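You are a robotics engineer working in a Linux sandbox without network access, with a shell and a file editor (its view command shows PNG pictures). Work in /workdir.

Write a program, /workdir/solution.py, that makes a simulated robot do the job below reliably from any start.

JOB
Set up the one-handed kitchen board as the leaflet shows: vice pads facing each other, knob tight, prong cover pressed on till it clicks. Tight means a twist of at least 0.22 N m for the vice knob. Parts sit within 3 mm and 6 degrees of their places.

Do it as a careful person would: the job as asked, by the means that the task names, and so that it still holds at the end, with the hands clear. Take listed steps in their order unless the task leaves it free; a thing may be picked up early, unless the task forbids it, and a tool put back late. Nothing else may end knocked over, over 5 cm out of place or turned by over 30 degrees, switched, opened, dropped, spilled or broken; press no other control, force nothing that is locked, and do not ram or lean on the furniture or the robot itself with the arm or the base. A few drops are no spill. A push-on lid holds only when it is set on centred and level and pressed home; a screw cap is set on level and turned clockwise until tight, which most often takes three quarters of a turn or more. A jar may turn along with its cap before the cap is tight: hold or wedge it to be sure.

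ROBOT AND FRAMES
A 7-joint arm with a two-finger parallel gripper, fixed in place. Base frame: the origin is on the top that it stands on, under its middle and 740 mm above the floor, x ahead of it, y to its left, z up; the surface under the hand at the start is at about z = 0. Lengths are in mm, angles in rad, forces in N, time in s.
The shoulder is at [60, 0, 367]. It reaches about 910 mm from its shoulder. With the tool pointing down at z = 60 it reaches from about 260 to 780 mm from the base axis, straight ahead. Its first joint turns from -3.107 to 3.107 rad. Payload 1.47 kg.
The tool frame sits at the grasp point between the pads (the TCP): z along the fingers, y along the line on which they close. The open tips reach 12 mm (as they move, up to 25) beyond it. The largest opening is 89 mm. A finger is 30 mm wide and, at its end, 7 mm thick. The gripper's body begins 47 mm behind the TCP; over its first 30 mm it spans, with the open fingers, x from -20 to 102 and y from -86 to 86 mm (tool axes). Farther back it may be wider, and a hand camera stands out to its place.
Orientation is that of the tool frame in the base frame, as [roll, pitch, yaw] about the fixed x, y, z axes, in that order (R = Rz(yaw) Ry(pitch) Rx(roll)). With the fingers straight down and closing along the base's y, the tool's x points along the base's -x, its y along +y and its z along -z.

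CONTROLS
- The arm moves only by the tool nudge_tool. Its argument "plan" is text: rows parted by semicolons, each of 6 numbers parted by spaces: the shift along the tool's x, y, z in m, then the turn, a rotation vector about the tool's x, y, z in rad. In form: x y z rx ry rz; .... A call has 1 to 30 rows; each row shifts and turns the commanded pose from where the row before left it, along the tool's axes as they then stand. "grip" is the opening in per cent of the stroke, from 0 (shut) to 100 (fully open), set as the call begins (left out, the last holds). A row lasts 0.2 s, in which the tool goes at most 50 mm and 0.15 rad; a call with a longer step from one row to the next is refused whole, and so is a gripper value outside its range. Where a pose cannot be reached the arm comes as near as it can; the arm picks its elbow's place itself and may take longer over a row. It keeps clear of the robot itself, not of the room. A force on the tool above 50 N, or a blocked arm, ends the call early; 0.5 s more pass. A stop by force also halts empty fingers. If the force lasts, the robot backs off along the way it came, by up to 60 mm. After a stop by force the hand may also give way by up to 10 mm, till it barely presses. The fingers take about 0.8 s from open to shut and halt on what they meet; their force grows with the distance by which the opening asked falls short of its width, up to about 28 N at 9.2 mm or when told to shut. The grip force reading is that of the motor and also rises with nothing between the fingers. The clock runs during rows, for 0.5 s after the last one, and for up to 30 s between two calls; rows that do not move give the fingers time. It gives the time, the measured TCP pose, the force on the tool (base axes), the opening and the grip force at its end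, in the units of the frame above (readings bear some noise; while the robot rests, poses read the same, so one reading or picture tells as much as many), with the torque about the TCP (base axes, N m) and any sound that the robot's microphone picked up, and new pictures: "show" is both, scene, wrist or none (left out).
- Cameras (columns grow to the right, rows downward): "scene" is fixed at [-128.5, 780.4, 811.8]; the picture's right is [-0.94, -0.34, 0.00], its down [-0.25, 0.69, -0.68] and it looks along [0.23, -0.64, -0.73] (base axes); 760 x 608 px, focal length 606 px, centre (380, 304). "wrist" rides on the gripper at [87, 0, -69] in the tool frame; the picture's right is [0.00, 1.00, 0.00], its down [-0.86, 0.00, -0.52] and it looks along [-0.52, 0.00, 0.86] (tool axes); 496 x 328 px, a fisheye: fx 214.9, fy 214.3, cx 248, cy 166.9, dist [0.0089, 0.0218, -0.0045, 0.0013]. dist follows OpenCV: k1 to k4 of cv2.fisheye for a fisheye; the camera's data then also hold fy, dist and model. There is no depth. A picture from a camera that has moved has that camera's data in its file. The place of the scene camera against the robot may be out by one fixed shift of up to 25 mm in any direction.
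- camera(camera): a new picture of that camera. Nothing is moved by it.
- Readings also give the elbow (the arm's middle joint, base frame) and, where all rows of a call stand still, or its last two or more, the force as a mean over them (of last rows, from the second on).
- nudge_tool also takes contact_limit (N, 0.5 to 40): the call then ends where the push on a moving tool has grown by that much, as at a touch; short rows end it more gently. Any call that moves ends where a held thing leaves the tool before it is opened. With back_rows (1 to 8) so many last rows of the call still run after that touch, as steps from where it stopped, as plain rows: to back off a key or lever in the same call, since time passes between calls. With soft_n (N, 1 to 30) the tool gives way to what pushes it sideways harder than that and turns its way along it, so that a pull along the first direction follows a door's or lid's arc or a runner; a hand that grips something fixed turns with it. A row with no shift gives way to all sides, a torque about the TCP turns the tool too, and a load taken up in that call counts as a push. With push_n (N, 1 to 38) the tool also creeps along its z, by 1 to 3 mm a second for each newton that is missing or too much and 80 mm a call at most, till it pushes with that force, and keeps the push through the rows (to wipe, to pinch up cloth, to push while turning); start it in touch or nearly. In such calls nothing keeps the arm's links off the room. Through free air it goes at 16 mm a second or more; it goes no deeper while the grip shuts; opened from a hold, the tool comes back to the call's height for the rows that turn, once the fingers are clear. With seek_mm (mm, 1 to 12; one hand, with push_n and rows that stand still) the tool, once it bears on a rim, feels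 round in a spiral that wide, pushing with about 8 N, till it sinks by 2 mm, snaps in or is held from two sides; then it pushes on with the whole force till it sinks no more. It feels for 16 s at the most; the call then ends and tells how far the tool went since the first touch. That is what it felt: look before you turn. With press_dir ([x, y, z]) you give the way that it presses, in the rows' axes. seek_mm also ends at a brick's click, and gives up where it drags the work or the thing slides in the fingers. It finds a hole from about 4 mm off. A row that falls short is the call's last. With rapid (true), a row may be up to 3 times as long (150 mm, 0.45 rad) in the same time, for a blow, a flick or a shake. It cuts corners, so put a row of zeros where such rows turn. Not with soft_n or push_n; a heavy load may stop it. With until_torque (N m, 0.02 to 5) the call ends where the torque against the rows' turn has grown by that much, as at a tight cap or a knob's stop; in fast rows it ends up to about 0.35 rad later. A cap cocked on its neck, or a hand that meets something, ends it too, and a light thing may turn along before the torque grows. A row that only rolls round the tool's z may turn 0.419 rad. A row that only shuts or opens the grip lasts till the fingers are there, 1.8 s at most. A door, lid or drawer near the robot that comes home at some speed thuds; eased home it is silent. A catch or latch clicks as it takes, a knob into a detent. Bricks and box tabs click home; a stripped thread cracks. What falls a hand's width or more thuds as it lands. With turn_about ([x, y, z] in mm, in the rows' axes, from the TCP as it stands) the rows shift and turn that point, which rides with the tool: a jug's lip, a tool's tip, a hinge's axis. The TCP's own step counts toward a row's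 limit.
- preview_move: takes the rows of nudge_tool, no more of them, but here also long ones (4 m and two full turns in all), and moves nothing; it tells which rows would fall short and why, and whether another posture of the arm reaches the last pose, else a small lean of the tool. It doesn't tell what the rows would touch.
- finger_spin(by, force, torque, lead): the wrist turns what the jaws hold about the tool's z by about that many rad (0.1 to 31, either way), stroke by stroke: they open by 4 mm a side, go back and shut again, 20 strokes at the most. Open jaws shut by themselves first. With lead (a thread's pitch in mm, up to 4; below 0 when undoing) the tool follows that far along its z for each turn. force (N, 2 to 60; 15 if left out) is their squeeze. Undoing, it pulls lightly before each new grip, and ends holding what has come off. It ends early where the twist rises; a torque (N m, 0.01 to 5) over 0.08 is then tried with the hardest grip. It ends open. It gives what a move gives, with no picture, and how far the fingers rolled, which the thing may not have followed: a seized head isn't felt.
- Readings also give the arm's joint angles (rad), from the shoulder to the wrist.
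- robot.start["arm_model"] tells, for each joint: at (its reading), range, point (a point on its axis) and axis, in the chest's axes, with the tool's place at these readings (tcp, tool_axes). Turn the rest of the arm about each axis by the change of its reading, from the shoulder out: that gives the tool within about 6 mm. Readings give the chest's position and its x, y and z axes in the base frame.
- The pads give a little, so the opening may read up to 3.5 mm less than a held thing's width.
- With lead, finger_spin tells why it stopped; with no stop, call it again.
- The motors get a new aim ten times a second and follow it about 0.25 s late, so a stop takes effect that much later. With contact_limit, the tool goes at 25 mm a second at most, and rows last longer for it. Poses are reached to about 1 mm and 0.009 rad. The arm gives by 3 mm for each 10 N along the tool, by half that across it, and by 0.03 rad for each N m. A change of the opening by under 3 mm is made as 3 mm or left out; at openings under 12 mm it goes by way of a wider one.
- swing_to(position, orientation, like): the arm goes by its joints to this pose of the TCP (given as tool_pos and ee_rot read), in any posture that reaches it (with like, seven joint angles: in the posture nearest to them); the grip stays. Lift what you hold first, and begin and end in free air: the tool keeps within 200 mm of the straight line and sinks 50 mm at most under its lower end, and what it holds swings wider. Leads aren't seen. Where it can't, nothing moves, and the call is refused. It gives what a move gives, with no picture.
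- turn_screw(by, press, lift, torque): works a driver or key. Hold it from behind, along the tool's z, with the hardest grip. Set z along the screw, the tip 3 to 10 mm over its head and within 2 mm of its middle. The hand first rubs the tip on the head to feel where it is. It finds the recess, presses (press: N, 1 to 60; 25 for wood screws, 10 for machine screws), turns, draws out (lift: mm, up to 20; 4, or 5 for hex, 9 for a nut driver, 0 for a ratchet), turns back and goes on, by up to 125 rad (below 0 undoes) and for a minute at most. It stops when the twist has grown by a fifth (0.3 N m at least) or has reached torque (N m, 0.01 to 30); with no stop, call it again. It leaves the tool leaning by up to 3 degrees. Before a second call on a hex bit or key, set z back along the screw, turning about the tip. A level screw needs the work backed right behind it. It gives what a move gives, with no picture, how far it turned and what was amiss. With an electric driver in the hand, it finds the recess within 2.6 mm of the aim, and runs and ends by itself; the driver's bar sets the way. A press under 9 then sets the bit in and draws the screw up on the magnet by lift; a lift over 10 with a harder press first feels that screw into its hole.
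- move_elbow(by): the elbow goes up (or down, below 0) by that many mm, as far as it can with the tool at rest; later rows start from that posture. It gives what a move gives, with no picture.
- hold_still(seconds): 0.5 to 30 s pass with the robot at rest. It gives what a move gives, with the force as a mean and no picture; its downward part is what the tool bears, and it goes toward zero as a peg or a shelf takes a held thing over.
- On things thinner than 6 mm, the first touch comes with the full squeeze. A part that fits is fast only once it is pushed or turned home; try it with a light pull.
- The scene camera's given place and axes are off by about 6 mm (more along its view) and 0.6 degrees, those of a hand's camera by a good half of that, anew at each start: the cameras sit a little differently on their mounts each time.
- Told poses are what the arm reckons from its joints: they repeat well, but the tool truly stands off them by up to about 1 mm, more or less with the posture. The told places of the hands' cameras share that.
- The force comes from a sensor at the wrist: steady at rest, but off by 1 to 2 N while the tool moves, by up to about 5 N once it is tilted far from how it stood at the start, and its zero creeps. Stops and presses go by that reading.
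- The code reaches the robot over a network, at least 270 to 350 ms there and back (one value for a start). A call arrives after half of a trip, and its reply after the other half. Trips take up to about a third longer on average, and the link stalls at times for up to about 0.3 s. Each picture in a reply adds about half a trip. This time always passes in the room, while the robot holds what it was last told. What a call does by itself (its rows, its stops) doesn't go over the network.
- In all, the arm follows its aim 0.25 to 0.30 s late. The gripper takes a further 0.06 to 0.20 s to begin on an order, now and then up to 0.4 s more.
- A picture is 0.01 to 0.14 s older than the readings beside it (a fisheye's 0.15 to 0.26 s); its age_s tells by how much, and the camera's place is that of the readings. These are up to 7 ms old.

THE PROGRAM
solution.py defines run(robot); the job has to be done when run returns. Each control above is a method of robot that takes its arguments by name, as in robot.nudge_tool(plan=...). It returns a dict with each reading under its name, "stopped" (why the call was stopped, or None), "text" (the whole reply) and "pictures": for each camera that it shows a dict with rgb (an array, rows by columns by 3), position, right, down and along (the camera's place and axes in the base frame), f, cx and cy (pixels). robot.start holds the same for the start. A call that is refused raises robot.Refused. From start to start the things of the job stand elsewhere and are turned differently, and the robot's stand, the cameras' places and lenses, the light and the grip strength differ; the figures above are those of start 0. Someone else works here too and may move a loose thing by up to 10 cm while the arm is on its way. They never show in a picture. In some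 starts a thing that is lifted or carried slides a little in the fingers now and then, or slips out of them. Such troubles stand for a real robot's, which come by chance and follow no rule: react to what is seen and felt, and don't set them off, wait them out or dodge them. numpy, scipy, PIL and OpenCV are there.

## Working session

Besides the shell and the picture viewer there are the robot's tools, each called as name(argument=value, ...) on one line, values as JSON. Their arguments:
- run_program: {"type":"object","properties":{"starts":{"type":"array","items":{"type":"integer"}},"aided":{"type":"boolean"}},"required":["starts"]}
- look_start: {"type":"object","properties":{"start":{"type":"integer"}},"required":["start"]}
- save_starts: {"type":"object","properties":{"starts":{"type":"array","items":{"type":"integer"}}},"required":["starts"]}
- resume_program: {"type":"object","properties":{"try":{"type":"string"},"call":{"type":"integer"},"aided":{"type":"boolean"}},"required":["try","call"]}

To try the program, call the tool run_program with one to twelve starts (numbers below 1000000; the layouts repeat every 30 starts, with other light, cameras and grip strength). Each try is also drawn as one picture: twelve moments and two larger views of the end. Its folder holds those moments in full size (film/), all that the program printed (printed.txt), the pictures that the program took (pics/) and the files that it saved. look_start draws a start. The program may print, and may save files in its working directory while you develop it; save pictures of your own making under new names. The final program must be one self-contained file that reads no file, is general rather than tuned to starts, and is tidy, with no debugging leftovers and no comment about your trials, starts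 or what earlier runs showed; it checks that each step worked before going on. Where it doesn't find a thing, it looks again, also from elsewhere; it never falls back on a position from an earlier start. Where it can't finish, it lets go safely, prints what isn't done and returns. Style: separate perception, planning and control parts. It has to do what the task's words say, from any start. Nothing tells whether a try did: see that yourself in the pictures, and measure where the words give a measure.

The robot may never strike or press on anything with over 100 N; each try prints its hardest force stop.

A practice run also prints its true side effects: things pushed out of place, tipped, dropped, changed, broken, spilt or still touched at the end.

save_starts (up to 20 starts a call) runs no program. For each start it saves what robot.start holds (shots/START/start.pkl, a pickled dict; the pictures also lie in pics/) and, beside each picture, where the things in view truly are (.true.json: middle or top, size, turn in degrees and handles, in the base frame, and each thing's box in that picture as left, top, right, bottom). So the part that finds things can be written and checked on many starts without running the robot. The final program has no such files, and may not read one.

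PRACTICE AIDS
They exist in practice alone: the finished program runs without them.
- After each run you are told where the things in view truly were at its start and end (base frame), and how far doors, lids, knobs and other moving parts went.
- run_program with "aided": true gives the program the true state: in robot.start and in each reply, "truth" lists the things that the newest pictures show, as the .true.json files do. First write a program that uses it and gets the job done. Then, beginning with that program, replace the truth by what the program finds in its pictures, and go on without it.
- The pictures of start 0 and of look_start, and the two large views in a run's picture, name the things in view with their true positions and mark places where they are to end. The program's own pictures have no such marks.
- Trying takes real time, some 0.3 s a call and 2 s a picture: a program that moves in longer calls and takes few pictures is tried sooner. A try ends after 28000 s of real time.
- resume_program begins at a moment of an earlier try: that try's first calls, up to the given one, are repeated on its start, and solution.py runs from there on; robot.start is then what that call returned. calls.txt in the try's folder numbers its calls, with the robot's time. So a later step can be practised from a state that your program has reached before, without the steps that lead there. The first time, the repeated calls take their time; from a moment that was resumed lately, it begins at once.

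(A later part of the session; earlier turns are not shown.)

```bash
cd /workdir && cat src/a_geometry.py src/b_robot.py src/c_models.py
```

```text
"""Set up the one-handed kitchen board as its leaflet shows.

Lengths are in mm and angles in rad; a pose is a 4 x 4 matrix in the base frame.
The file runs from geometry and models over perception and planning to control.
"""
import functools
import itertools
from collections import namedtuple

import cv2
import numpy as np
from scipy.spatial import ConvexHull
from scipy.spatial.transform import Rotation

# =============================================================================
# Geometry
# =============================================================================

PI = np.pi
EX, EY, UP = np.eye(3)


def unit(v):
    v = np.asarray(v, float)
    return v / np.maximum(np.linalg.norm(v, axis=-1, keepdims=True), 1e-12)


def rot(vector):
    """Rotation matrices for rotation vectors."""
    vector = np.asarray(vector, float)
    return Rotation.from_rotvec(vector.reshape(-1, 3)).as_matrix().reshape(vector.shape + (3,))


def rotvec(matrix):
    return Rotation.from_matrix(matrix.reshape(-1, 3, 3)).as_rotvec().reshape(matrix.shape[:-1])


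def about(axis, angle):
    """Rotation matrices about one axis, for any array of angles."""
    return rot(np.asarray(angle, float)[..., None] * axis)


def frame(position=(0, 0, 0), axes=np.eye(3)):
    position, axes = np.asarray(position, float), np.asarray(axes, float)
    pose = np.zeros(np.broadcast_shapes(position.shape[:-1], axes.shape[:-2]) + (4, 4))
    pose[..., :3, :3], pose[..., :3, 3], pose[..., 3, 3] = axes, position, 1
    return pose


def inverse(pose):
    axes = np.swapaxes(pose[..., :3, :3], -1, -2)
    return frame(-(axes @ pose[..., :3, 3:])[..., 0], axes)


def carry(pose, points):
    """Points (n, 3) given in the frames of poses (..., 4, 4), as (..., n, 3)."""
    return points @ np.swapaxes(pose[..., :3, :3], -1, -2) + pose[..., None, :3, 3]


def shifted(pose, by):
    return frame(pose[..., :3, 3] + by, pose[..., :3, :3])


def nudged(pose, step):
    """The pose shifted by step[:3] and turned on the spot by step[3:6], in outer axes."""
    step = np.asarray(step, float)
    return frame(pose[..., :3, 3] + step[..., :3], rot(step[..., 3:6]) @ pose[..., :3, :3])


def offset(pose, origin):
    """The step that nudges origin into pose."""
    turn = rotvec(pose[..., :3, :3] @ np.swapaxes(origin[..., :3, :3], -1, -2))
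    return np.concatenate([pose[..., :3, 3] - origin[..., :3, 3], turn], -1)


def swing_onto(a, b):
    """The smallest rotation that takes direction a to direction b."""
    axis = np.cross(a, b)
    if np.linalg.norm(axis) < 1e-9:
        axis = np.cross(a, EX if abs(a[0]) < 0.9 else EY)
    return rot(unit(axis) * np.arctan2(np.linalg.norm(np.cross(a, b)), np.dot(a, b)))


def spread(half, step):
    """Middles of the equal cells, no longer than step, that fill -half..half."""
    n = max(1, int(np.ceil(2 * half / step)))
    return (np.arange(n) + 0.5) * 2 * half / n - half


class Solid:
    """A box, or a cylinder about its own z, with a colour and a radius on its edges."""

    def __init__(self, pose, half, round_=False, colour=None, fillet=0.0):
        self.pose, self.half = pose, np.asarray(half, float)
        self.round, self.colour, self.fillet = round_, colour, fillet

    def moved(self, pose):
        return Solid(pose @ self.pose, self.half, self.round, self.colour, self.fillet)

    def grown(self, by):
        return Solid(self.pose, self.half + by, self.round, self.colour, self.fillet)

    def local(self, points):
        return (points - self.pose[:3, 3]) @ self.pose[:3, :3]

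    def distance(self, points):
        """Signed distance of points from the surface."""
        p = np.abs(self.local(points))
        if self.round:
            gaps = [np.hypot(p[..., 0], p[..., 1]) - self.half[0], p[..., 2] - self.half[2]]
        else:
            gaps = [p[..., k] - self.half[k] for k in range(3)]
        outside = np.sqrt(sum(np.maximum(g, 0) ** 2 for g in gaps))
        return outside + np.minimum(np.maximum.reduce(gaps), 0)

    def hit(self, origin, rays):
        """Distance along unit rays to the surface; infinite for a miss."""
        o, d = self.local(origin), rays @ self.pose[:3, :3]
        d = np.where(np.abs(d) < 1e-9, 1e-9, d)
        a, b = (-self.half - o) / d, (self.half - o) / d
        near, far = np.minimum(a, b).max(-1), np.maximum(a, b).min(-1)
        if self.round:
            flat = (d[..., :2] ** 2).sum(-1)
            middle = -(o[..., :2] * d[..., :2]).sum(-1) / flat
            chord = middle ** 2 - ((o[..., :2] ** 2).sum(-1) - self.half[0] ** 2) / flat
            root = np.sqrt(np.maximum(chord, 0))
            near = np.where(chord > 0, np.maximum(near, middle - root), np.inf)
            far = np.minimum(far, middle + root)
        return np.where((near < far) & (near > 0), near, np.inf)

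    def reach(self, directions):
        """How far the solid extends along unit directions."""
        d = np.abs(directions @ self.pose[:3, :3])
        if self.round:
            extent = np.hypot(d[..., 0], d[..., 1]) * self.half[0] + d[..., 2] * self.half[2]
        else:
            extent = d @ self.half
        return directions @ self.pose[:3, 3] + extent

    def ring(self, step):
        angle = spread(PI, min(step / self.half[0], PI / 3))
        return np.stack([np.cos(angle), np.sin(angle), 0 * angle], 1)

    def patches(self, step):
        """Middles, normals and areas of small patches that tile the surface."""
        h, faces = self.half, []
        for k, sign in itertools.product([2] if self.round else range(3), (-1, 1)):
            i, j, normal = (k + 1) % 3, (k + 2) % 3, sign * np.eye(3)[k]
            a, b = np.meshgrid(spread(h[i], step), spread(h[j], step))
            p = np.outer(a, np.eye(3)[i]) + np.outer(b, np.eye(3)[j]) + normal * h[k]
            area = 4 * h[i] * h[j] / len(p)
            if self.round:
                p = p[np.hypot(p[:, 0], p[:, 1]) < h[0]]
            faces.append((p, np.tile(normal, (len(p), 1)), np.full(len(p), area)))
        if self.round:
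            ring, levels = self.ring(step), spread(h[2], step)
            area = np.full(len(ring), 4 * PI * h[0] * h[2] / len(ring) / len(levels))
            faces += [(ring * h[0] + z * UP, ring, area) for z in levels]
        points, normals, areas = (np.concatenate(column) for column in zip(*faces))
        return carry(self.pose, points), normals @ self.pose[:3, :3].T, areas

    def edges(self, step, eye=None):
        """Points and tangents along the edges, with a cylinder's two outlines as eye sees them."""
        h, lines = self.half, []
        if self.round:
            ring = self.ring(step)
            lines += [(ring * h[0] + z * UP, np.cross(UP, ring)) for z in (-h[2], h[2])]
            x, y, _ = (0, 0, 0) if eye is None else self.local(eye)
            if np.hypot(x, y) > h[0]:
                z = spread(h[2], step)
                for side in (-1, 1):
                    radial = about(UP, np.arctan2(y, x) + side * np.arccos(h[0] / np.hypot(x, y)))[:, 0]
                    lines.append((radial * h[0] + np.outer(z, UP), np.tile(UP, (len(z), 1))))
        else:
            for k, a, b in itertools.product(range(3), (-1, 1), (-1, 1)):
                along, t = np.eye(3)[k], spread(h[k], step)
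                lines.append((np.roll([0, a, b], k) * h + np.outer(t, along), np.tile(along, (len(t), 1))))
        points, tangents = (np.concatenate(column) for column in zip(*lines))
        return carry(self.pose, points), tangents @ self.pose[:3, :3].T

    def cloud(self, step):
        """Points all over the surface, edges and corners included."""
        points = [self.patches(step)[0], self.edges(step)[0]]
        if not self.round:
            points.append(carry(self.pose, np.array(list(itertools.product((-1, 1), repeat=3))) * self.half))
        return np.concatenate(points)


def box(x, y, z, colour=None, fillet=0.0):
    """A box from its ranges along x, y and z."""
    ranges = np.array([x, y, z], float)
    return Solid(frame(ranges.mean(1)), np.ptp(ranges, axis=1) / 2, False, colour, fillet)


def cylinder(diameter, z, colour=None, at=(0, 0), fillet=0.0):
    half = (diameter / 2, diameter / 2, (z[1] - z[0]) / 2)
    return Solid(frame((*at, np.mean(z))), half, True, colour, fillet)


def placed(solids, pose):
    return [solid.moved(pose) for solid in solids]


def first_hit(solids, origin, rays):
    """Distance to the nearest solid along each ray, and that solid's index (-1 for none)."""
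    depth, index = np.full(rays.shape[:-1], 1e6), np.full(rays.shape[:-1], -1)
    for k, solid in enumerate(solids):
        line = solid.pose[:3, 3] - origin
        along = (rays * line).sum(-1)
        if ((line ** 2).sum(-1) - np.maximum(along, 0) ** 2 < solid.half @ solid.half).any():
            hit = solid.hit(origin, rays)
            depth, index = np.minimum(depth, hit), np.where(hit < depth, k, index)
    return depth, index


def clearance(solids, points, limit=60.0):
    """Distance of each point from the nearest solid, up to a limit."""
    flat = points.reshape(-1, 3)
    nearest, columns = np.full(len(flat), float(limit)), flat.T.copy()
    least, most = columns.min(1, initial=np.inf), columns.max(1, initial=-np.inf)
    for solid in solids:
        extent = np.abs(solid.pose[:3, :3]) @ solid.half + limit
        low, high = solid.pose[:3, 3] - extent, solid.pose[:3, 3] + extent
        if (high > least).all() and (low < most).all():
            near = np.nonzero(((columns > low[:, None]) & (columns < high[:, None])).all(0))[0]
            nearest[near] = np.minimum(nearest[near], solid.distance(flat[near]))
    return nearest.reshape(points.shape[:-1])


# =============================================================================
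# Model of the robot
# =============================================================================

SHOULDER = np.array([60.0, 0.0, 367.0])
UPPER_ARM = np.array([52.5, 0.0, 293.0])
FOREARM = np.array([-77.5, 0.0, 342.5])
WRIST_OFFSET, HAND_LENGTH = 76.0, 247.0
JOINT_LOW = np.array([-3.054, -2.025, -3.054, -0.052, -3.054, -1.658, -3.054])
JOINT_HIGH = np.array([3.054, 2.059, 3.054, 3.159, 3.054, 3.107, 3.054])
TOOL_FLIP = np.diag([-1.0, -1.0, 1.0])
FULL_OPENING = 88.7
PAD_HALF_WIDTH, PAD_LENGTH = 15.0, 38.0
CAMERA_IN_TOOL = np.array([87.0, 0.0, -69.0])
POINTING_DOWN = np.diag([1.0, -1.0, -1.0])

PLATE = box((-140, 140), (-140, 210), (70, 100))
COLUMN = cylinder(126, (100, 425), at=(60, 0))
POLE = cylinder(70, (100, 1500), at=(-100, 170))
STAND = [PLATE, COLUMN, POLE, cylinder(240, (0, 70)), cylinder(110, (100, 112), at=(-100, 170))]


def tip_depth(opening):
    """How far the finger tips reach beyond the TCP."""
    return np.sqrt(55.0 ** 2 - (opening / 2 - 9) ** 2) - 30.0


def finger_solids(opening):
    tip, y = tip_depth(opening), opening / 2
    heights, thickness = (0, 20, 36, 46, 52, 57, 75), (7.5, 12, 17, 23, 33, 44)
    return [box((-PAD_HALF_WIDTH, PAD_HALF_WIDTH), (side * y, side * (y + thick)), (tip - high, tip - low))
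            for side in (-1, 1) for low, high, thick in zip(heights, heights[1:], thickness)]


def hand_solids(opening):
    """The gripper with its fingers and its camera, in the tool frame."""
    knuckles = max(53.0, opening / 2 + 42)
    return finger_solids(opening) + [
        box((-20, 20), (-knuckles, knuckles), (-90, -47)),
        box((-38, 38), (-60, 60), (-160, -80)),
        box((-65, -38), (-30, 30), (-180, -105)),
        Solid(frame((93, 0, -79), about(EY, -0.544)), (14, 14, 14)),
        box((38, 108), (-12, 12), (-175, -95)),
        cylinder(96, (-HAND_LENGTH, -160))]


@functools.cache
def hand_cloud(opening):
    """Points on the hand's surface, closer together on the fingers."""
    solids = hand_solids(opening)
    points = np.concatenate([s.cloud(np.clip(6 - 0.12 * s.pose[2, 3], 6, 30)) for s in solids])
    return points[clearance(solids, points, 1) > -0.1]


def link_frames(q):
    """Elbow, wrist and tool frames for joint angles (..., 7)."""
    q = np.asarray(q, float)
    upper = about(UP, q[..., 0]) @ about(EY, q[..., 1]) @ about(UP, q[..., 2])
    elbow = frame(SHOULDER + upper @ UPPER_ARM, upper @ about(EY, q[..., 3]))
    wrist = elbow @ frame(FOREARM, about(UP, q[..., 4]) @ about(EY, q[..., 5]))
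    return elbow, wrist, wrist @ frame((-WRIST_OFFSET, 0, HAND_LENGTH), about(UP, q[..., 6]) @ TOOL_FLIP)


def tool_pose(q):
    return link_frames(q)[2]


def solve_arm(tool, last):
    """Joint angles (n, 2 m, 7) for tool poses (n, 4, 4) and angles (n, m) of the last joint.

    Each angle of the last joint leaves two places for the elbow. NaN marks no solution.
    """
    last = np.concatenate([last, last], 1)
    branch = np.repeat([1.0, -1.0], last.shape[1] // 2)
    wrist = (tool[:, :3, :3] @ TOOL_FLIP)[:, None] @ about(UP, -last)
    span = tool[:, None, :3, 3] - HAND_LENGTH * wrist[..., 2] + WRIST_OFFSET * wrist[..., 0] - SHOULDER
    a, b = np.linalg.norm(UPPER_ARM), np.linalg.norm(FOREARM)
    bend = ((span ** 2).sum(-1) - a * a - b * b) / (2 * a * b)
    q4 = np.arccos(np.clip(bend, -1, 1)) + np.arctan2(*UPPER_ARM[::2]) - np.arctan2(*FOREARM[::2])
    inner = UPPER_ARM + about(EY, q4) @ FOREARM
    lead = np.arctan2(inner[..., 0], inner[..., 2])
    line, hinge = unit(span), wrist[..., 1]
    along = (line * hinge).sum(-1)
    across = unit(hinge - along[..., None] * line)
    c = -along / np.tan(q4 - lead) / np.sqrt(np.maximum(1 - along ** 2, 1e-9))
    s = branch * np.sqrt(np.maximum(1 - c * c, 0))
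    ahead = c[..., None] * across + s[..., None] * np.cross(line, across)
    y = np.cross(line, ahead)
    z = np.cos(lead)[..., None] * line - np.sin(lead)[..., None] * ahead
    x = np.cross(y, z)
    sign = np.where(x[..., 2] < 0, 1.0, -1.0)
    rest = np.swapaxes(np.stack([x, y, z], -1) @ about(EY, q4), -1, -2) @ wrist
    q = np.stack([np.arctan2(sign * z[..., 1], sign * z[..., 0]), sign * np.arccos(np.clip(z[..., 2], -1, 1)),
                  np.arctan2(sign * y[..., 2], -sign * x[..., 2]), q4,
                  np.arctan2(-rest[..., 0, 1], rest[..., 1, 1]),
                  np.arctan2(-rest[..., 2, 0], rest[..., 2, 2]), last], -1)
    q[(np.abs(bend) > 1) | (np.abs(c) > 1)] = np.nan
    return q


# =============================================================================
# Models of the board, its parts and their surroundings
# =============================================================================

def sphere_directions(n):
    z, angle = spread(1.0, 2.0 / n), np.arange(n) * PI * (3 - np.sqrt(5))
    return np.stack([np.sqrt(1 - z * z) * np.cos(angle), np.sqrt(1 - z * z) * np.sin(angle), z], 1)


class Shape:
    """Solids together with the patches of their surface that show from each direction."""

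    DIRECTIONS = sphere_directions(300)

    def __init__(self, solids, step):
        self.solids = solids
        parts = [s.patches(step * (0.6 if s.colour == 'steel' else 1)) for s in solids]
        points, normals, areas = (np.concatenate(column) for column in zip(*parts))
        colours = np.concatenate([[s.colour] * len(p[0]) for s, p in zip(solids, parts)])
        facing = np.maximum(self.DIRECTIONS @ normals.T, 0)
        rays = np.broadcast_to(self.DIRECTIONS[:, None], facing.shape + (3,))
        lifted, opaque = points + 0.05 * normals, [s for s in solids if s.colour != 'air']
        shown = areas * facing * (first_hit(opaque, lifted, rays)[1] < 0) * (clearance(opaque, lifted) > 0)
        keep = shown.any(0) & (colours != 'air')
        self.points, self.colours, self.shown = points[keep], colours[keep], shown[:, keep]
        self.centre = np.average(points, 0, areas * (colours != 'air'))
        self.radius = np.linalg.norm(points - self.centre, axis=1).max()
        self.cloud = np.concatenate([s.cloud(max(step, 10)) for s in solids])

    def reach(self, directions):
        return np.max([s.reach(directions) for s in self.solids], 0)


class Kind(Shape):
    """A kind of part. Its z points up once it is fitted, and z = 0 is the face it then rests on.

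    rests: directions that point up when it lies still, the likeliest first.
    turns: how many turns about its z look alike.
    grips: the solid that the fingers may take, and the axis along which they close on it.
    """

    def __init__(self, name, solids, step, rests, turns, grips):
        super().__init__(solids, step)
        self.name, self.colour, self.grips = name, solids[0].colour, grips
        self.rests = [unit(up) for up in rests]
        self.round = turns > 2
        self.alike = frame(axes=about(UP, np.arange(turns) * 2 * PI / turns))
        self.depth = self.reach(-UP)

    def resting(self, up, places, headings):
        """Poses in which it lies with its middle over the places (n, 3), which are on its support."""
        axes = about(UP, headings) @ swing_onto(up, UP)
        return frame(places + self.reach(-up) * UP - (axes @ self.centre) * (1, 1, 0), axes)

    def middle(self, pose):
        return pose[..., :3, :3] @ self.centre + pose[..., :3, 3]


def pins(spacing):
    return [cylinder(7, (-13, 0), 'steel', (side * spacing / 2, 0)) for side in (-1, 1)]


def guard(name, length, spacing, grips):
    body = box((-length / 2, length / 2), (-6, 6), (0, 20), 'red', 1.5)
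    return Kind(name, [body] + pins(spacing), 5, [UP, EY, -UP, EX], 2, grips)


LONG_GUARD = guard('long bread guard', 120, 84, [(0, 1), (0, 2)])
SHORT_GUARD = guard('short bread guard', 80, 52, [(0, 1), (0, 0), (0, 2)])
GUARDS = (SHORT_GUARD, LONG_GUARD)
HOLDER = Kind('prong holder', [cylinder(40, (0, 27), 'green', fillet=1), cylinder(26, (27, 45), 'air')],
              5, [UP, EX, -UP], 24, [(0, 1)])
COVER = Kind('prong cover', [cylinder(47.6, (0, 36.7), 'yellow', fillet=0.7)], 6, [UP, EX, -UP], 24, [(0, 1)])
FIXED_JAW = Kind('fixed vice jaw', [box((-38, 38), (-8, 8), (0, 34), 'orange', 1.5),
                                    box((-35, 35), (8, 11), (3, 32), 'black')] + pins(52),
                 5, [EY, -EY, UP, -UP, EX, -EX], 1, [(0, 0), (0, 2)])
SLIDING_JAW = Kind('sliding vice jaw', [box((-50.3, 33.7), (-17, 17), (0, 12), 'orange', 0.5),
                                        box((33.7, 47.5), (-38, 38), (0, 34), 'orange', 1.5),
                                        box((47.5, 50.5), (-35, 35), (3, 32), 'black'),
                                        box((-39, 19), (-4.5, 4.5), (-0.02, 12.02), 'hole')],
                   6, [UP, -EX, (0.26, 0, -1), (0.25, 1, 0), (0.25, -1, 0)], 1, [(0, 1), (1, 1), (0, 2)])
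KNOB = Kind('vice knob', [cylinder(35.3, (13, 26.9), 'black'), cylinder(23.6, (0, 13), 'black'),
                          cylinder(35.3, (26.9, 27), 'sheen')], 4, [UP, -UP, (1, 0, -0.5)], 24, [(0, 1)])
PEG = Kind('jar peg', [cylinder(22, (0, 35.5), 'blue'), cylinder(14.6, (35.5, 40), 'blue'), cylinder(9, (-14, 0), 'steel')],
           4, [UP, EX, -UP], 24, [(0, 1)])
LARGE_BLOCK, SMALL_BLOCK = (Kind('parts block', [box((-75, 75), (-half, half), (0, 20), 'wood')], 14, [UP], 2, [])
                            for half in (70, 25))
KIT = {LARGE_BLOCK: 1, SMALL_BLOCK: 1, LONG_GUARD: 1, SHORT_GUARD: 1, HOLDER: 1, COVER: 1, FIXED_JAW: 1,
       SLIDING_JAW: 1, PEG: 3, KNOB: 1}

# The board's frame lies in the middle of its top; x runs from the guards to the vice, y towards the vice side.
BOARD_TOP, BOARD_LENGTH, BOARD_WIDTH = 28.0, 340.0, 220.0
PEG_HOLES = [(47, -86.8), (47, -7.2), (116, -47)]
PIN_HOLES = [(-127, -94), (-43, -94), (-155, -71), (-155, -19), (150, 86), (150, 34)]
POCKET, STUD, STUD_HEIGHT = (-95, 55), (20, 60), 23.0
POCKET_HOLLOW = cylinder(47, (-18, 0.5), at=POCKET)
BOARD_SLAB = box((-170, 170), (-110, 110), (-16.5, 0), 'white')
BOARD_MARKS = ([BOARD_SLAB] + [cylinder(7.8, (0, 0.02), 'hole', at) for at in PIN_HOLES]
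               + [cylinder(9.8, (0, 0.02), 'hole', at) for at in PEG_HOLES] + [cylinder(41, (0, 0.02), 'hole', POCKET)])
BOARD_BODY = [box((-170, 170), (-110, 110), (-BOARD_TOP, 0)), cylinder(8, (0, STUD_HEIGHT), at=STUD),
              cylinder(8, (0, 11), at=(46.5, 60))]


def bordered(half_x, half_y, width, step):
    """A white sheet with a dark band round it."""
    x, y, z = half_x + width, half_y + width, (-0.1, 0)
    bands = [((-x, x), (half_y, y)), ((-x, x), (-y, -half_y)), ((half_x, x), (-half_y, half_y)),
             ((-x, -half_x), (-half_y, half_y))]
    return Shape([box((-half_x, half_x), (-half_y, half_y), z, 'white')] + [box(*b, z, 'dim') for b in bands], step)


BOARD_OUTLINE = bordered(170, 110, 36, 20)

# The leaflet's frame lies in the middle of its lower edge, with y pointing away from the reader.
LEAFLET_SLOPE = frame(axes=about(EX, PI / 2 - 0.47))
LEAFLET_SHEET = placed([box((-210, 210), (0, 297), (-2, 0), 'white')], LEAFLET_SLOPE)
LEAFLET_BODY = placed([box((-210, 210), (0, 297), (-60, 0))], LEAFLET_SLOPE) + [box((-210, 210), (90, 200), (0, 175))]
LEAFLET_OUTLINE = Shape(placed([box((-210, 210), (0, 30), (-0.1, 0), 'white')]
                               + [box(side * np.array(x), (30, 150), (-0.1, 0), colour) for side in (-1, 1)
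                                  for x, colour in (((180, 210), 'white'), ((210, 240), 'dim'))], LEAFLET_SLOPE)
                        + [box((-210, 210), (-25, 0), (0, 0.1), 'dim')], 12)

TABLE = box((-2000, 2000), (-2000, 2000), (-200, 0))
# In the board's frame: the part of the table on which the kit lies, and the wall behind it.
WORK_AREA = box((-590, 590), (-340, 360), (-100, 100))
WALL = box((-3000, 3000), (375, 600), (-100, 2000))


# The leaflet's steps. seat: the part's pose on the board; entry: how far above it the part first meets anything;
# push: the force that takes it home; lean: how far the hand may lean meanwhile; needs: what has to be there first;
# under: what shuts it in later on.
Step = namedtuple('Step', 'kind seat entry push lean needs under', defaults=(12, 1.1, None, None))
STEPS = [Step(SHORT_GUARD, frame((-155, -45, 0), about(UP, PI / 2)), 13),
         Step(LONG_GUARD, frame((-85, -94, 0)), 13),
         Step(HOLDER, frame((*POCKET, -12)), 12, under=COVER),
         Step(COVER, frame((*POCKET, 1)), 33, push=23, lean=0.3, needs=HOLDER),
         Step(FIXED_JAW, frame((150, 60, 0), about(UP, PI / 2)), 13),
         Step(SLIDING_JAW, frame((43.5, 60, 0)), STUD_HEIGHT, under=KNOB),
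         Step(KNOB, frame((*STUD, 12)), STUD_HEIGHT - 12, push=5, lean=0.1, needs=SLIDING_JAW)]
STEPS += [Step(PEG, frame((*hole, 0)), 14) for hole in PEG_HOLES]
STEP_OF = {step.kind: index for index, step in enumerate(STEPS)}
THREAD_PITCH, TIGHT = 1.25, 0.22
```

```bash
cd /workdir && cat src/d_vision.py
```

```text
# =============================================================================
# Perception: pictures, and fitting models to them
# =============================================================================

# Middle and half width of the hue in degrees, and the least saturation.
HUES = {'red': (-2, 14, 0.33), 'orange': (23, 10, 0.57), 'yellow': (45, 9, 0.53), 'green': (130, 40, 0.2),
        'blue': (218, 22, 0.42), 'wood': (33, 9, 0.27)}
# Weights on red, green and blue that give nothing for grey and most for the colour.
CHROMA = {'red': (1, -0.8, -0.2), 'orange': (1, -0.5, -0.5), 'yellow': (0.5, 0.5, -1), 'green': (-0.6, 1, -0.4),
          'blue': (-0.8, -0.2, 1), 'wood': (0.7, 0.3, -1)}
# Greys from dark to light; None is whatever lies behind.
GREYS = ['black', 'hole', 'sheen', None, 'white']


def ramp(value, middle, width):
    return np.clip((value - middle) / width, -1, 1)


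def sample(image, pixels):
    """Image values at pixel positions (..., 2); nothing outside the image."""
    flat = pixels.reshape(-1, 2).astype(np.float32)
    padded = np.zeros((-(-max(len(flat), 1) // 1024) * 1024, 2), np.float32)
    padded[:len(flat)] = flat
    values = cv2.remap(image, padded.reshape(-1, 1024, 2), None, cv2.INTER_LINEAR)
    return values.reshape(-1, *image.shape[2:])[:len(flat)].reshape(pixels.shape[:-1] + image.shape[2:])


class Calibration:
    """What the hand camera differs by from its told data."""

    def __init__(self):
        self.nominal, self.mount = None, np.eye(4)
        self.gains = np.ones(3, np.float32)
        self.glare = 0.0


class View:
    """One picture of the hand camera."""

    def __init__(self, picture, tool, opening, calibration):
        self.data, self.calibration = picture, calibration
        axes = Rotation.from_matrix(np.stack([picture[k] for k in ('right', 'down', 'along')], 1)).as_matrix()
        if calibration.nominal is None:
            calibration.nominal = inverse(tool) @ frame(picture['position'], axes)
        # The camera's axes are told more finely than the tool's; the arm is steered by the tool's position.
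        self.tool = frame(tool[:3, 3], axes @ calibration.nominal[:3, :3].T)
        self.hand = placed(hand_solids(opening) + [box((-20, 25), (-70, 70), (-80, -44))], self.tool)
        self.opening, self.load = opening, []
        self.angles = np.linspace(0, 1.5, 300)
        self.develop()

    def develop(self):
        self.rgb = self.data['rgb'].astype(np.float32) / 255 * self.calibration.gains
        self.hue, self.saturation, self.value = cv2.split(cv2.cvtColor(self.rgb, cv2.COLOR_RGB2HSV))
        self.grey, self.chroma = self.rgb.mean(2), self.value * self.saturation
        self.tints = {}

    @property
    def pose(self):
        return self.tool @ self.calibration.nominal @ self.calibration.mount

    @property
    def eye(self):
        return self.pose[:3, 3]

    def bend(self, angle):
        k, square = self.data['dist'], angle * angle
        return angle * (1 + square * (k[0] + square * (k[1] + square * (k[2] + square * k[3]))))

    def project(self, points):
        pose, d = self.pose, self.data
        p = (points - pose[:3, 3]) @ pose[:3, :3]
        radius = np.maximum(np.hypot(p[..., 0], p[..., 1]), 1e-9)
        scale = self.bend(np.minimum(np.arctan2(radius, p[..., 2]), 1.5)) / radius
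        return p[..., :2] * scale[..., None] * (d['f'], d['fy']) + (d['cx'], d['cy'])

    def rays(self, pixels):
        d = self.data
        p = (pixels - (d['cx'], d['cy'])) / (d['f'], d['fy'])
        angle = np.interp(np.linalg.norm(p, axis=-1), self.bend(self.angles), self.angles)[..., None]
        return np.concatenate([unit(p) * np.sin(angle), np.cos(angle)], -1) @ self.pose[:3, :3].T

    def inside(self, pixels, margin=2):
        size = np.array(self.grey.shape[::-1])
        radius = np.linalg.norm(pixels - (self.data['cx'], self.data['cy']), axis=-1)
        return ((pixels > margin) & (pixels < size - 1 - margin)).all(-1) & (radius < size[0] / 2 - 4 - margin)

    def sees(self, points, occluders=(), slack=1.5):
        """Which points are in the picture with nothing in front of them."""
        lines = points - self.eye
        solids = [s.grown(slack) for s in self.hand + STAND + list(occluders)]
        free = first_hit(solids, self.eye, unit(lines))[0] > np.linalg.norm(lines, axis=-1) - 3 * slack - 1
        return free & self.inside(self.project(points))

    def onto_level(self, pixels, height):
        rays = self.rays(pixels)
        return self.eye + rays * ((height - self.eye[2]) / np.minimum(rays[..., 2], -1e-3))[..., None]

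    def scale(self, point):
        """Pixels for each mm at a point."""
        return self.data['f'] / np.linalg.norm(point - self.eye, axis=-1)

    def tint(self, colour):
        """For each pixel, from -1 to 1: how much it speaks for this hue. Deep shade says little."""
        if colour not in self.tints:
            middle, width, least = HUES[colour]
            tests = [ramp(-np.abs((self.hue - middle + 180) % 360 - 180), -width, 3),
                     ramp(self.saturation, least, 0.08), ramp(self.chroma, 0.05, 0.02)]
            if colour == 'wood':
                tests += [ramp(-self.saturation, -0.62, 0.06), ramp(self.chroma, 0.1, 0.03)]
            self.tints[colour] = np.maximum(np.minimum.reduce(tests), -np.clip((self.value - 0.1) / 0.12, 0.05, 1))
        return self.tints[colour]

    def evidence(self, colour, region):
        """The same for any colour of a model; greys are judged against the plain ground in a region."""
        if colour in HUES:
            return self.tint(colour)
        if colour in ('white', 'dim'):
            light = self.rgb.min(2)
            white = ramp(light / np.percentile(light, 95), 0.62, 0.12)
            return white if colour == 'white' else -white
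        if colour == 'hole':
            return np.full_like(self.grey, 0.5)
        plain = ramp(-self.chroma, -0.1, 0.03)
        ground = np.median(np.r_[self.value[region & (plain > 0)], 0.4])
        contrast = np.log((self.value + 0.03) / (ground + 0.03))
        if colour == 'steel':
            contrast = np.abs(contrast) if ground > 0.65 else contrast
            return np.minimum(np.clip(contrast / 0.15 - 0.7, -0.7, 1.5), plain + 0.5)
        return np.minimum(np.clip(-contrast / 0.3 - (0.4 if colour == 'sheen' else 0.9), -1, 0.7), plain)


class Matcher:
    """Scores poses of a shape by the colours that the views show where it would be."""

    def __init__(self, shape, views, around, occluders, span=None):
        self.shape, self.sights = shape, []
        span = shape.radius + 45 if span is None else span
        for view in views:
            rows, columns = np.mgrid[0:view.grey.shape[0]:2, 0:view.grey.shape[1]:2]
            pixels = np.stack([columns, rows], -1) + 0.5
            reach = span * view.scale(around) * 1.4 + 3
            near = view.inside(pixels) & (np.linalg.norm(pixels - view.project(around), axis=-1) < reach)
            if not near.any():
                continue
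            known = np.zeros(near.shape, np.float32)
            known[near] = view.sees(view.onto_level(pixels[near], around[2]), occluders)
            known = cv2.resize(known, view.grey.shape[::-1], interpolation=cv2.INTER_NEAREST)
            maps = [(shape.colours == c, (view.evidence(c, known > 0) * known).astype(np.float32))
                    for c in np.unique(shape.colours)]
            self.sights.append((view, known, maps))

    def project(self, poses):
        points = carry(poses, self.shape.points)
        middles = carry(poses, self.shape.centre[None])[:, 0]
        for view, known, maps in self.sights:
            towards = ((view.eye - middles)[:, None] @ poses[:, :3, :3])[:, 0]
            areas = self.shape.shown[(towards @ Shape.DIRECTIONS.T).argmax(1)] * view.scale(middles)[:, None] ** 2
            yield view.project(points), areas, known, maps

    def scores(self, poses):
        """Pixels that agree with each pose, less those that do not."""
        total = np.zeros(len(poses))
        for pixels, areas, _, maps in self.project(poses):
            for patches, evidence in maps:
                total += (sample(evidence, pixels[:, patches]) * areas[:, patches]).sum(1)
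        return total

    def agreement(self, pose):
        """The share, from -1 to 1, of the pixels in sight that agree with the pose, and their number."""
        seen = sum((sample(known, pixels) * areas).sum() for pixels, areas, known, _ in self.project(pose[None]))
        return self.scores(pose[None])[0] / max(seen, 1.0), seen

    def search(self, poses, scatter, rounds=5, keep=8, brood=10):
        """For each group of poses (g, n, 4, 4), the best pose and its score after random steps of a shrinking size."""
        rng, groups = np.random.default_rng(1), np.arange(len(poses))
        centre, back = frame(self.shape.centre), frame(-self.shape.centre)
        scores = self.scores(poses.reshape(-1, 4, 4)).reshape(len(poses), -1)
        for k in range(rounds):
            best = groups[:, None], np.argsort(-scores, 1)[:, :keep]
            parents = np.repeat(poses[best], brood, 1)
            young = nudged(parents @ centre, rng.normal(size=parents.shape[:2] + (6,)) * scatter * 0.65 ** k) @ back
            poses = np.concatenate([poses[best], young], 1)
            scores = np.concatenate([scores[best], self.scores(young.reshape(-1, 4, 4)).reshape(len(poses), -1)], 1)
        return poses[groups, scores.argmax(1)], scores.max(1)


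def edge_channel(colour, other):
    """Weights on red, green and blue that fall across the border from one colour to the other."""
    if colour in CHROMA and other != colour:
        return CHROMA[colour]
    if colour in GREYS and other in CHROMA:
        return -np.array(CHROMA[other])
    if colour in GREYS and other in GREYS and colour != other:
        return np.full(3, np.sign(GREYS.index(colour) - GREYS.index(other)) / 3)
    return np.zeros(3)


class Edges:
    """Points on the outlines of placed solids, and how far from them one view shows the outlines."""

    def __init__(self, solids, view, occluders, reach):
        solids = [s for s in solids if s.colour != 'air']
        step = 3.0 / view.scale(solids[0].pose[:3, 3])
        lines = [s.edges(step * (3 if s.half.max() > 100 else 1), view.eye) for s in solids]
        points, tangents = (np.concatenate(column) for column in zip(*lines))
        owner = np.repeat(np.arange(len(solids)), [len(line[0]) for line in lines])
        rays = unit(points - view.eye)
        distance = np.linalg.norm(points - view.eye, axis=1)
        outward = unit(np.cross(rays, tangents))
        middles = np.array([s.pose[:3, 3] for s in solids])
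        outward *= np.where(((points - middles[owner]) * outward).sum(1) < 0, -1, 1)[:, None]
        inner_depth, inner = first_hit(solids, view.eye, unit(points - 0.15 * outward - view.eye))
        scenery = solids + [s for s in occluders if s.colour == solids[0].colour]
        outer = first_hit(scenery, view.eye, unit(points + 0.3 * outward - view.eye))[1]
        colours = [s.colour for s in scenery] + [None]
        channels = np.array([[edge_channel(a.colour, b) for b in colours] for a in solids], float)[inner, outer]
        clear = view.sees(points, occluders, 0.3) & view.sees(points + outward / view.scale(points)[:, None], occluders, 0.3)
        keep = clear & (inner == owner) & channels.any(1) & (inner_depth > distance - 4)
        for k, solid in enumerate(solids):
            local = np.abs(outward[owner == k] @ solid.pose[:3, :3])
            corner = np.hypot(local[:, 0], local[:, 1]) + local[:, 2] if solid.round else local.sum(1)
            points[owner == k] -= (solid.fillet * (corner - 1))[:, None] * outward[owner == k]
        self.points, outward, tangents = points[keep], outward[keep], tangents[keep]
        self.colours = np.array(colours, object)[owner[keep]]
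        pixels = view.project(self.points)
        slopes = np.stack([view.project(self.points + 0.1 * axis) - pixels for axis in np.eye(3)], -1) / 0.1
        normals = unit((slopes @ tangents[..., None])[..., 0] @ np.array([[0, 1.0], [-1, 0]]))
        normals *= np.sign(((slopes @ outward[..., None])[..., 0] * normals).sum(1))[:, None]
        self.gradients = (normals[:, None] @ slopes)[:, 0]
        self.measure(view, pixels, normals, channels[keep], reach)

    def measure(self, view, pixels, normals, channels, reach):
        ticks = np.arange(-reach - 1.5, reach + 1.6, 0.5)
        profiles = sum(sample(view.rgb, pixels[:, None] + ticks[:, None] * normals[:, None]
                              + side * normals[:, None, ::-1] * (1, -1)) for side in (-0.7, 0, 0.7)) / 3
        profiles = (profiles * channels[:, None]).sum(-1)
        fall = profiles[:, :-4] + profiles[:, 1:-3] - profiles[:, 3:-1] - profiles[:, 4:]
        ticks, rows = ticks[2:-2], np.arange(len(fall))
        peak = (fall[:, 1:-1] * np.exp(-0.5 * (ticks[1:-1] / (reach + 1)) ** 2)).argmax(1) + 1
        left, top, right = fall[rows, peak - 1], fall[rows, peak], fall[rows, peak + 1]
        self.misses = ticks[peak] + np.clip(0.25 * (left - right) / np.minimum(left - 2 * top + right, -1e-6), -0.5, 0.5)
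        self.misses -= view.calibration.glare * ((self.colours == 'white') * 1.0 - (self.colours == 'hole'))
        self.weights = np.clip((top - 0.025) / 0.06, 0, 1) * (np.abs(self.misses) < reach + 0.25)

    def slopes(self, origin):
        """How the outlines move in the picture with a shift, and with a turn about the origin."""
        return np.hstack([self.gradients, np.cross(self.points - origin, self.gradients)])

    @property
    def close(self):
        return self.weights * (np.abs(self.misses) < 1.0)


def robust_step(slopes, misses, weights, prior, sigma, scale):
    """Least squares step that gives little heed to stray misses and is drawn towards the prior."""
    step = np.zeros(len(prior))
    for k in range(6):
        w = weights / (1 + ((misses - slopes @ step) / (scale * (3 if k == 0 else 1))) ** 2)
        information = (slopes.T * w) @ slopes + np.diag(1 / sigma ** 2)
        step = np.linalg.solve(information, (slopes.T * w) @ misses + prior / sigma ** 2)
    return step


def fit_edges(solids, prior, sigma, views, occluders=(), reaches=(5, 3, 2, 1.5), axes=np.eye(3)):
    """The pose near the prior at which the solids' outlines lie on those in the views.

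    sigma is the prior's spread along and about the given axes. Also gives the share of outline that fits.
    """
    pose, basis = prior, np.kron(np.eye(2), axes)
    for reach in reaches:
        edges = [Edges(placed(solids, pose), view, occluders, reach) for view in views]
        slopes = np.concatenate([e.slopes(pose[:3, 3]) for e in edges]) @ basis
        # Blur makes all outlines seem a little wider or narrower; a seventh unknown takes that up.
        step = robust_step(np.column_stack([slopes, np.ones(len(slopes))]), np.concatenate([e.misses for e in edges]),
                           np.concatenate([e.weights for e in edges]), np.r_[offset(prior, pose) @ basis, 0],
                           np.r_[sigma, 0.2], 0.25 + 0.15 * reach)
        pose = nudged(pose, basis @ step[:6])
    return pose, sum(e.close.sum() for e in edges) / max(len(slopes), 25)


def fit_part(kind, pose, tight, loose, views, occluders, axes=np.eye(3)):
    """Fit a part within the tight spread, or within the loose one where that fits clearly better."""
    centred, prior = placed(kind.solids, frame(-kind.centre)), pose @ frame(kind.centre)
    pose, quality = fit_edges(centred, prior, tight, views, occluders, axes=axes)
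    if loose is not None:
        free, free_quality = fit_edges(centred, prior, loose, views, occluders, (8, 5, 3, 2, 1.5), axes=axes)
        if free_quality > quality + 0.08:
            pose, quality = free, free_quality
    return pose @ frame(-kind.centre), quality


def calibrate(board, views, occluders):
    """Correct the camera's mount from views of the board all round; gives the board's pose."""
    calibration = views[0].calibration
    sigma = np.array([20, 20, 1.0, 0.003, 0.003, 0.1, 4, 4, 4, 0.01, 0.01, 0.01, 0.3])
    level = frame((*board[:2, 3], BOARD_TOP), board[:3, :3])
    for reach in (8, 6, 4, 2, 1.5, 1.5):
        edges = [Edges(placed(BOARD_MARKS, board), view, occluders, reach) for view in views]
        slopes = np.concatenate([np.column_stack([
            e.slopes(board[:3, 3]), -e.slopes(view.eye) @ np.kron(np.eye(2), view.pose[:3, :3]),
            (e.colours == 'white') * 1.0 - (e.colours == 'hole')]) for e, view in zip(edges, views)])
        prior = np.r_[offset(level, board), offset(np.eye(4), calibration.mount), -calibration.glare]
        step = robust_step(slopes, np.concatenate([e.misses for e in edges]), np.concatenate([e.weights for e in edges]),
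                           prior, sigma, 0.25 + 0.15 * reach)
        board = nudged(board, step[:6])
        calibration.mount = calibration.mount @ frame(step[6:9], rot(step[9:12]))
        calibration.glare += step[12]
    return board, sum(e.close.sum() for e in edges) / max(len(slopes), 25)
```

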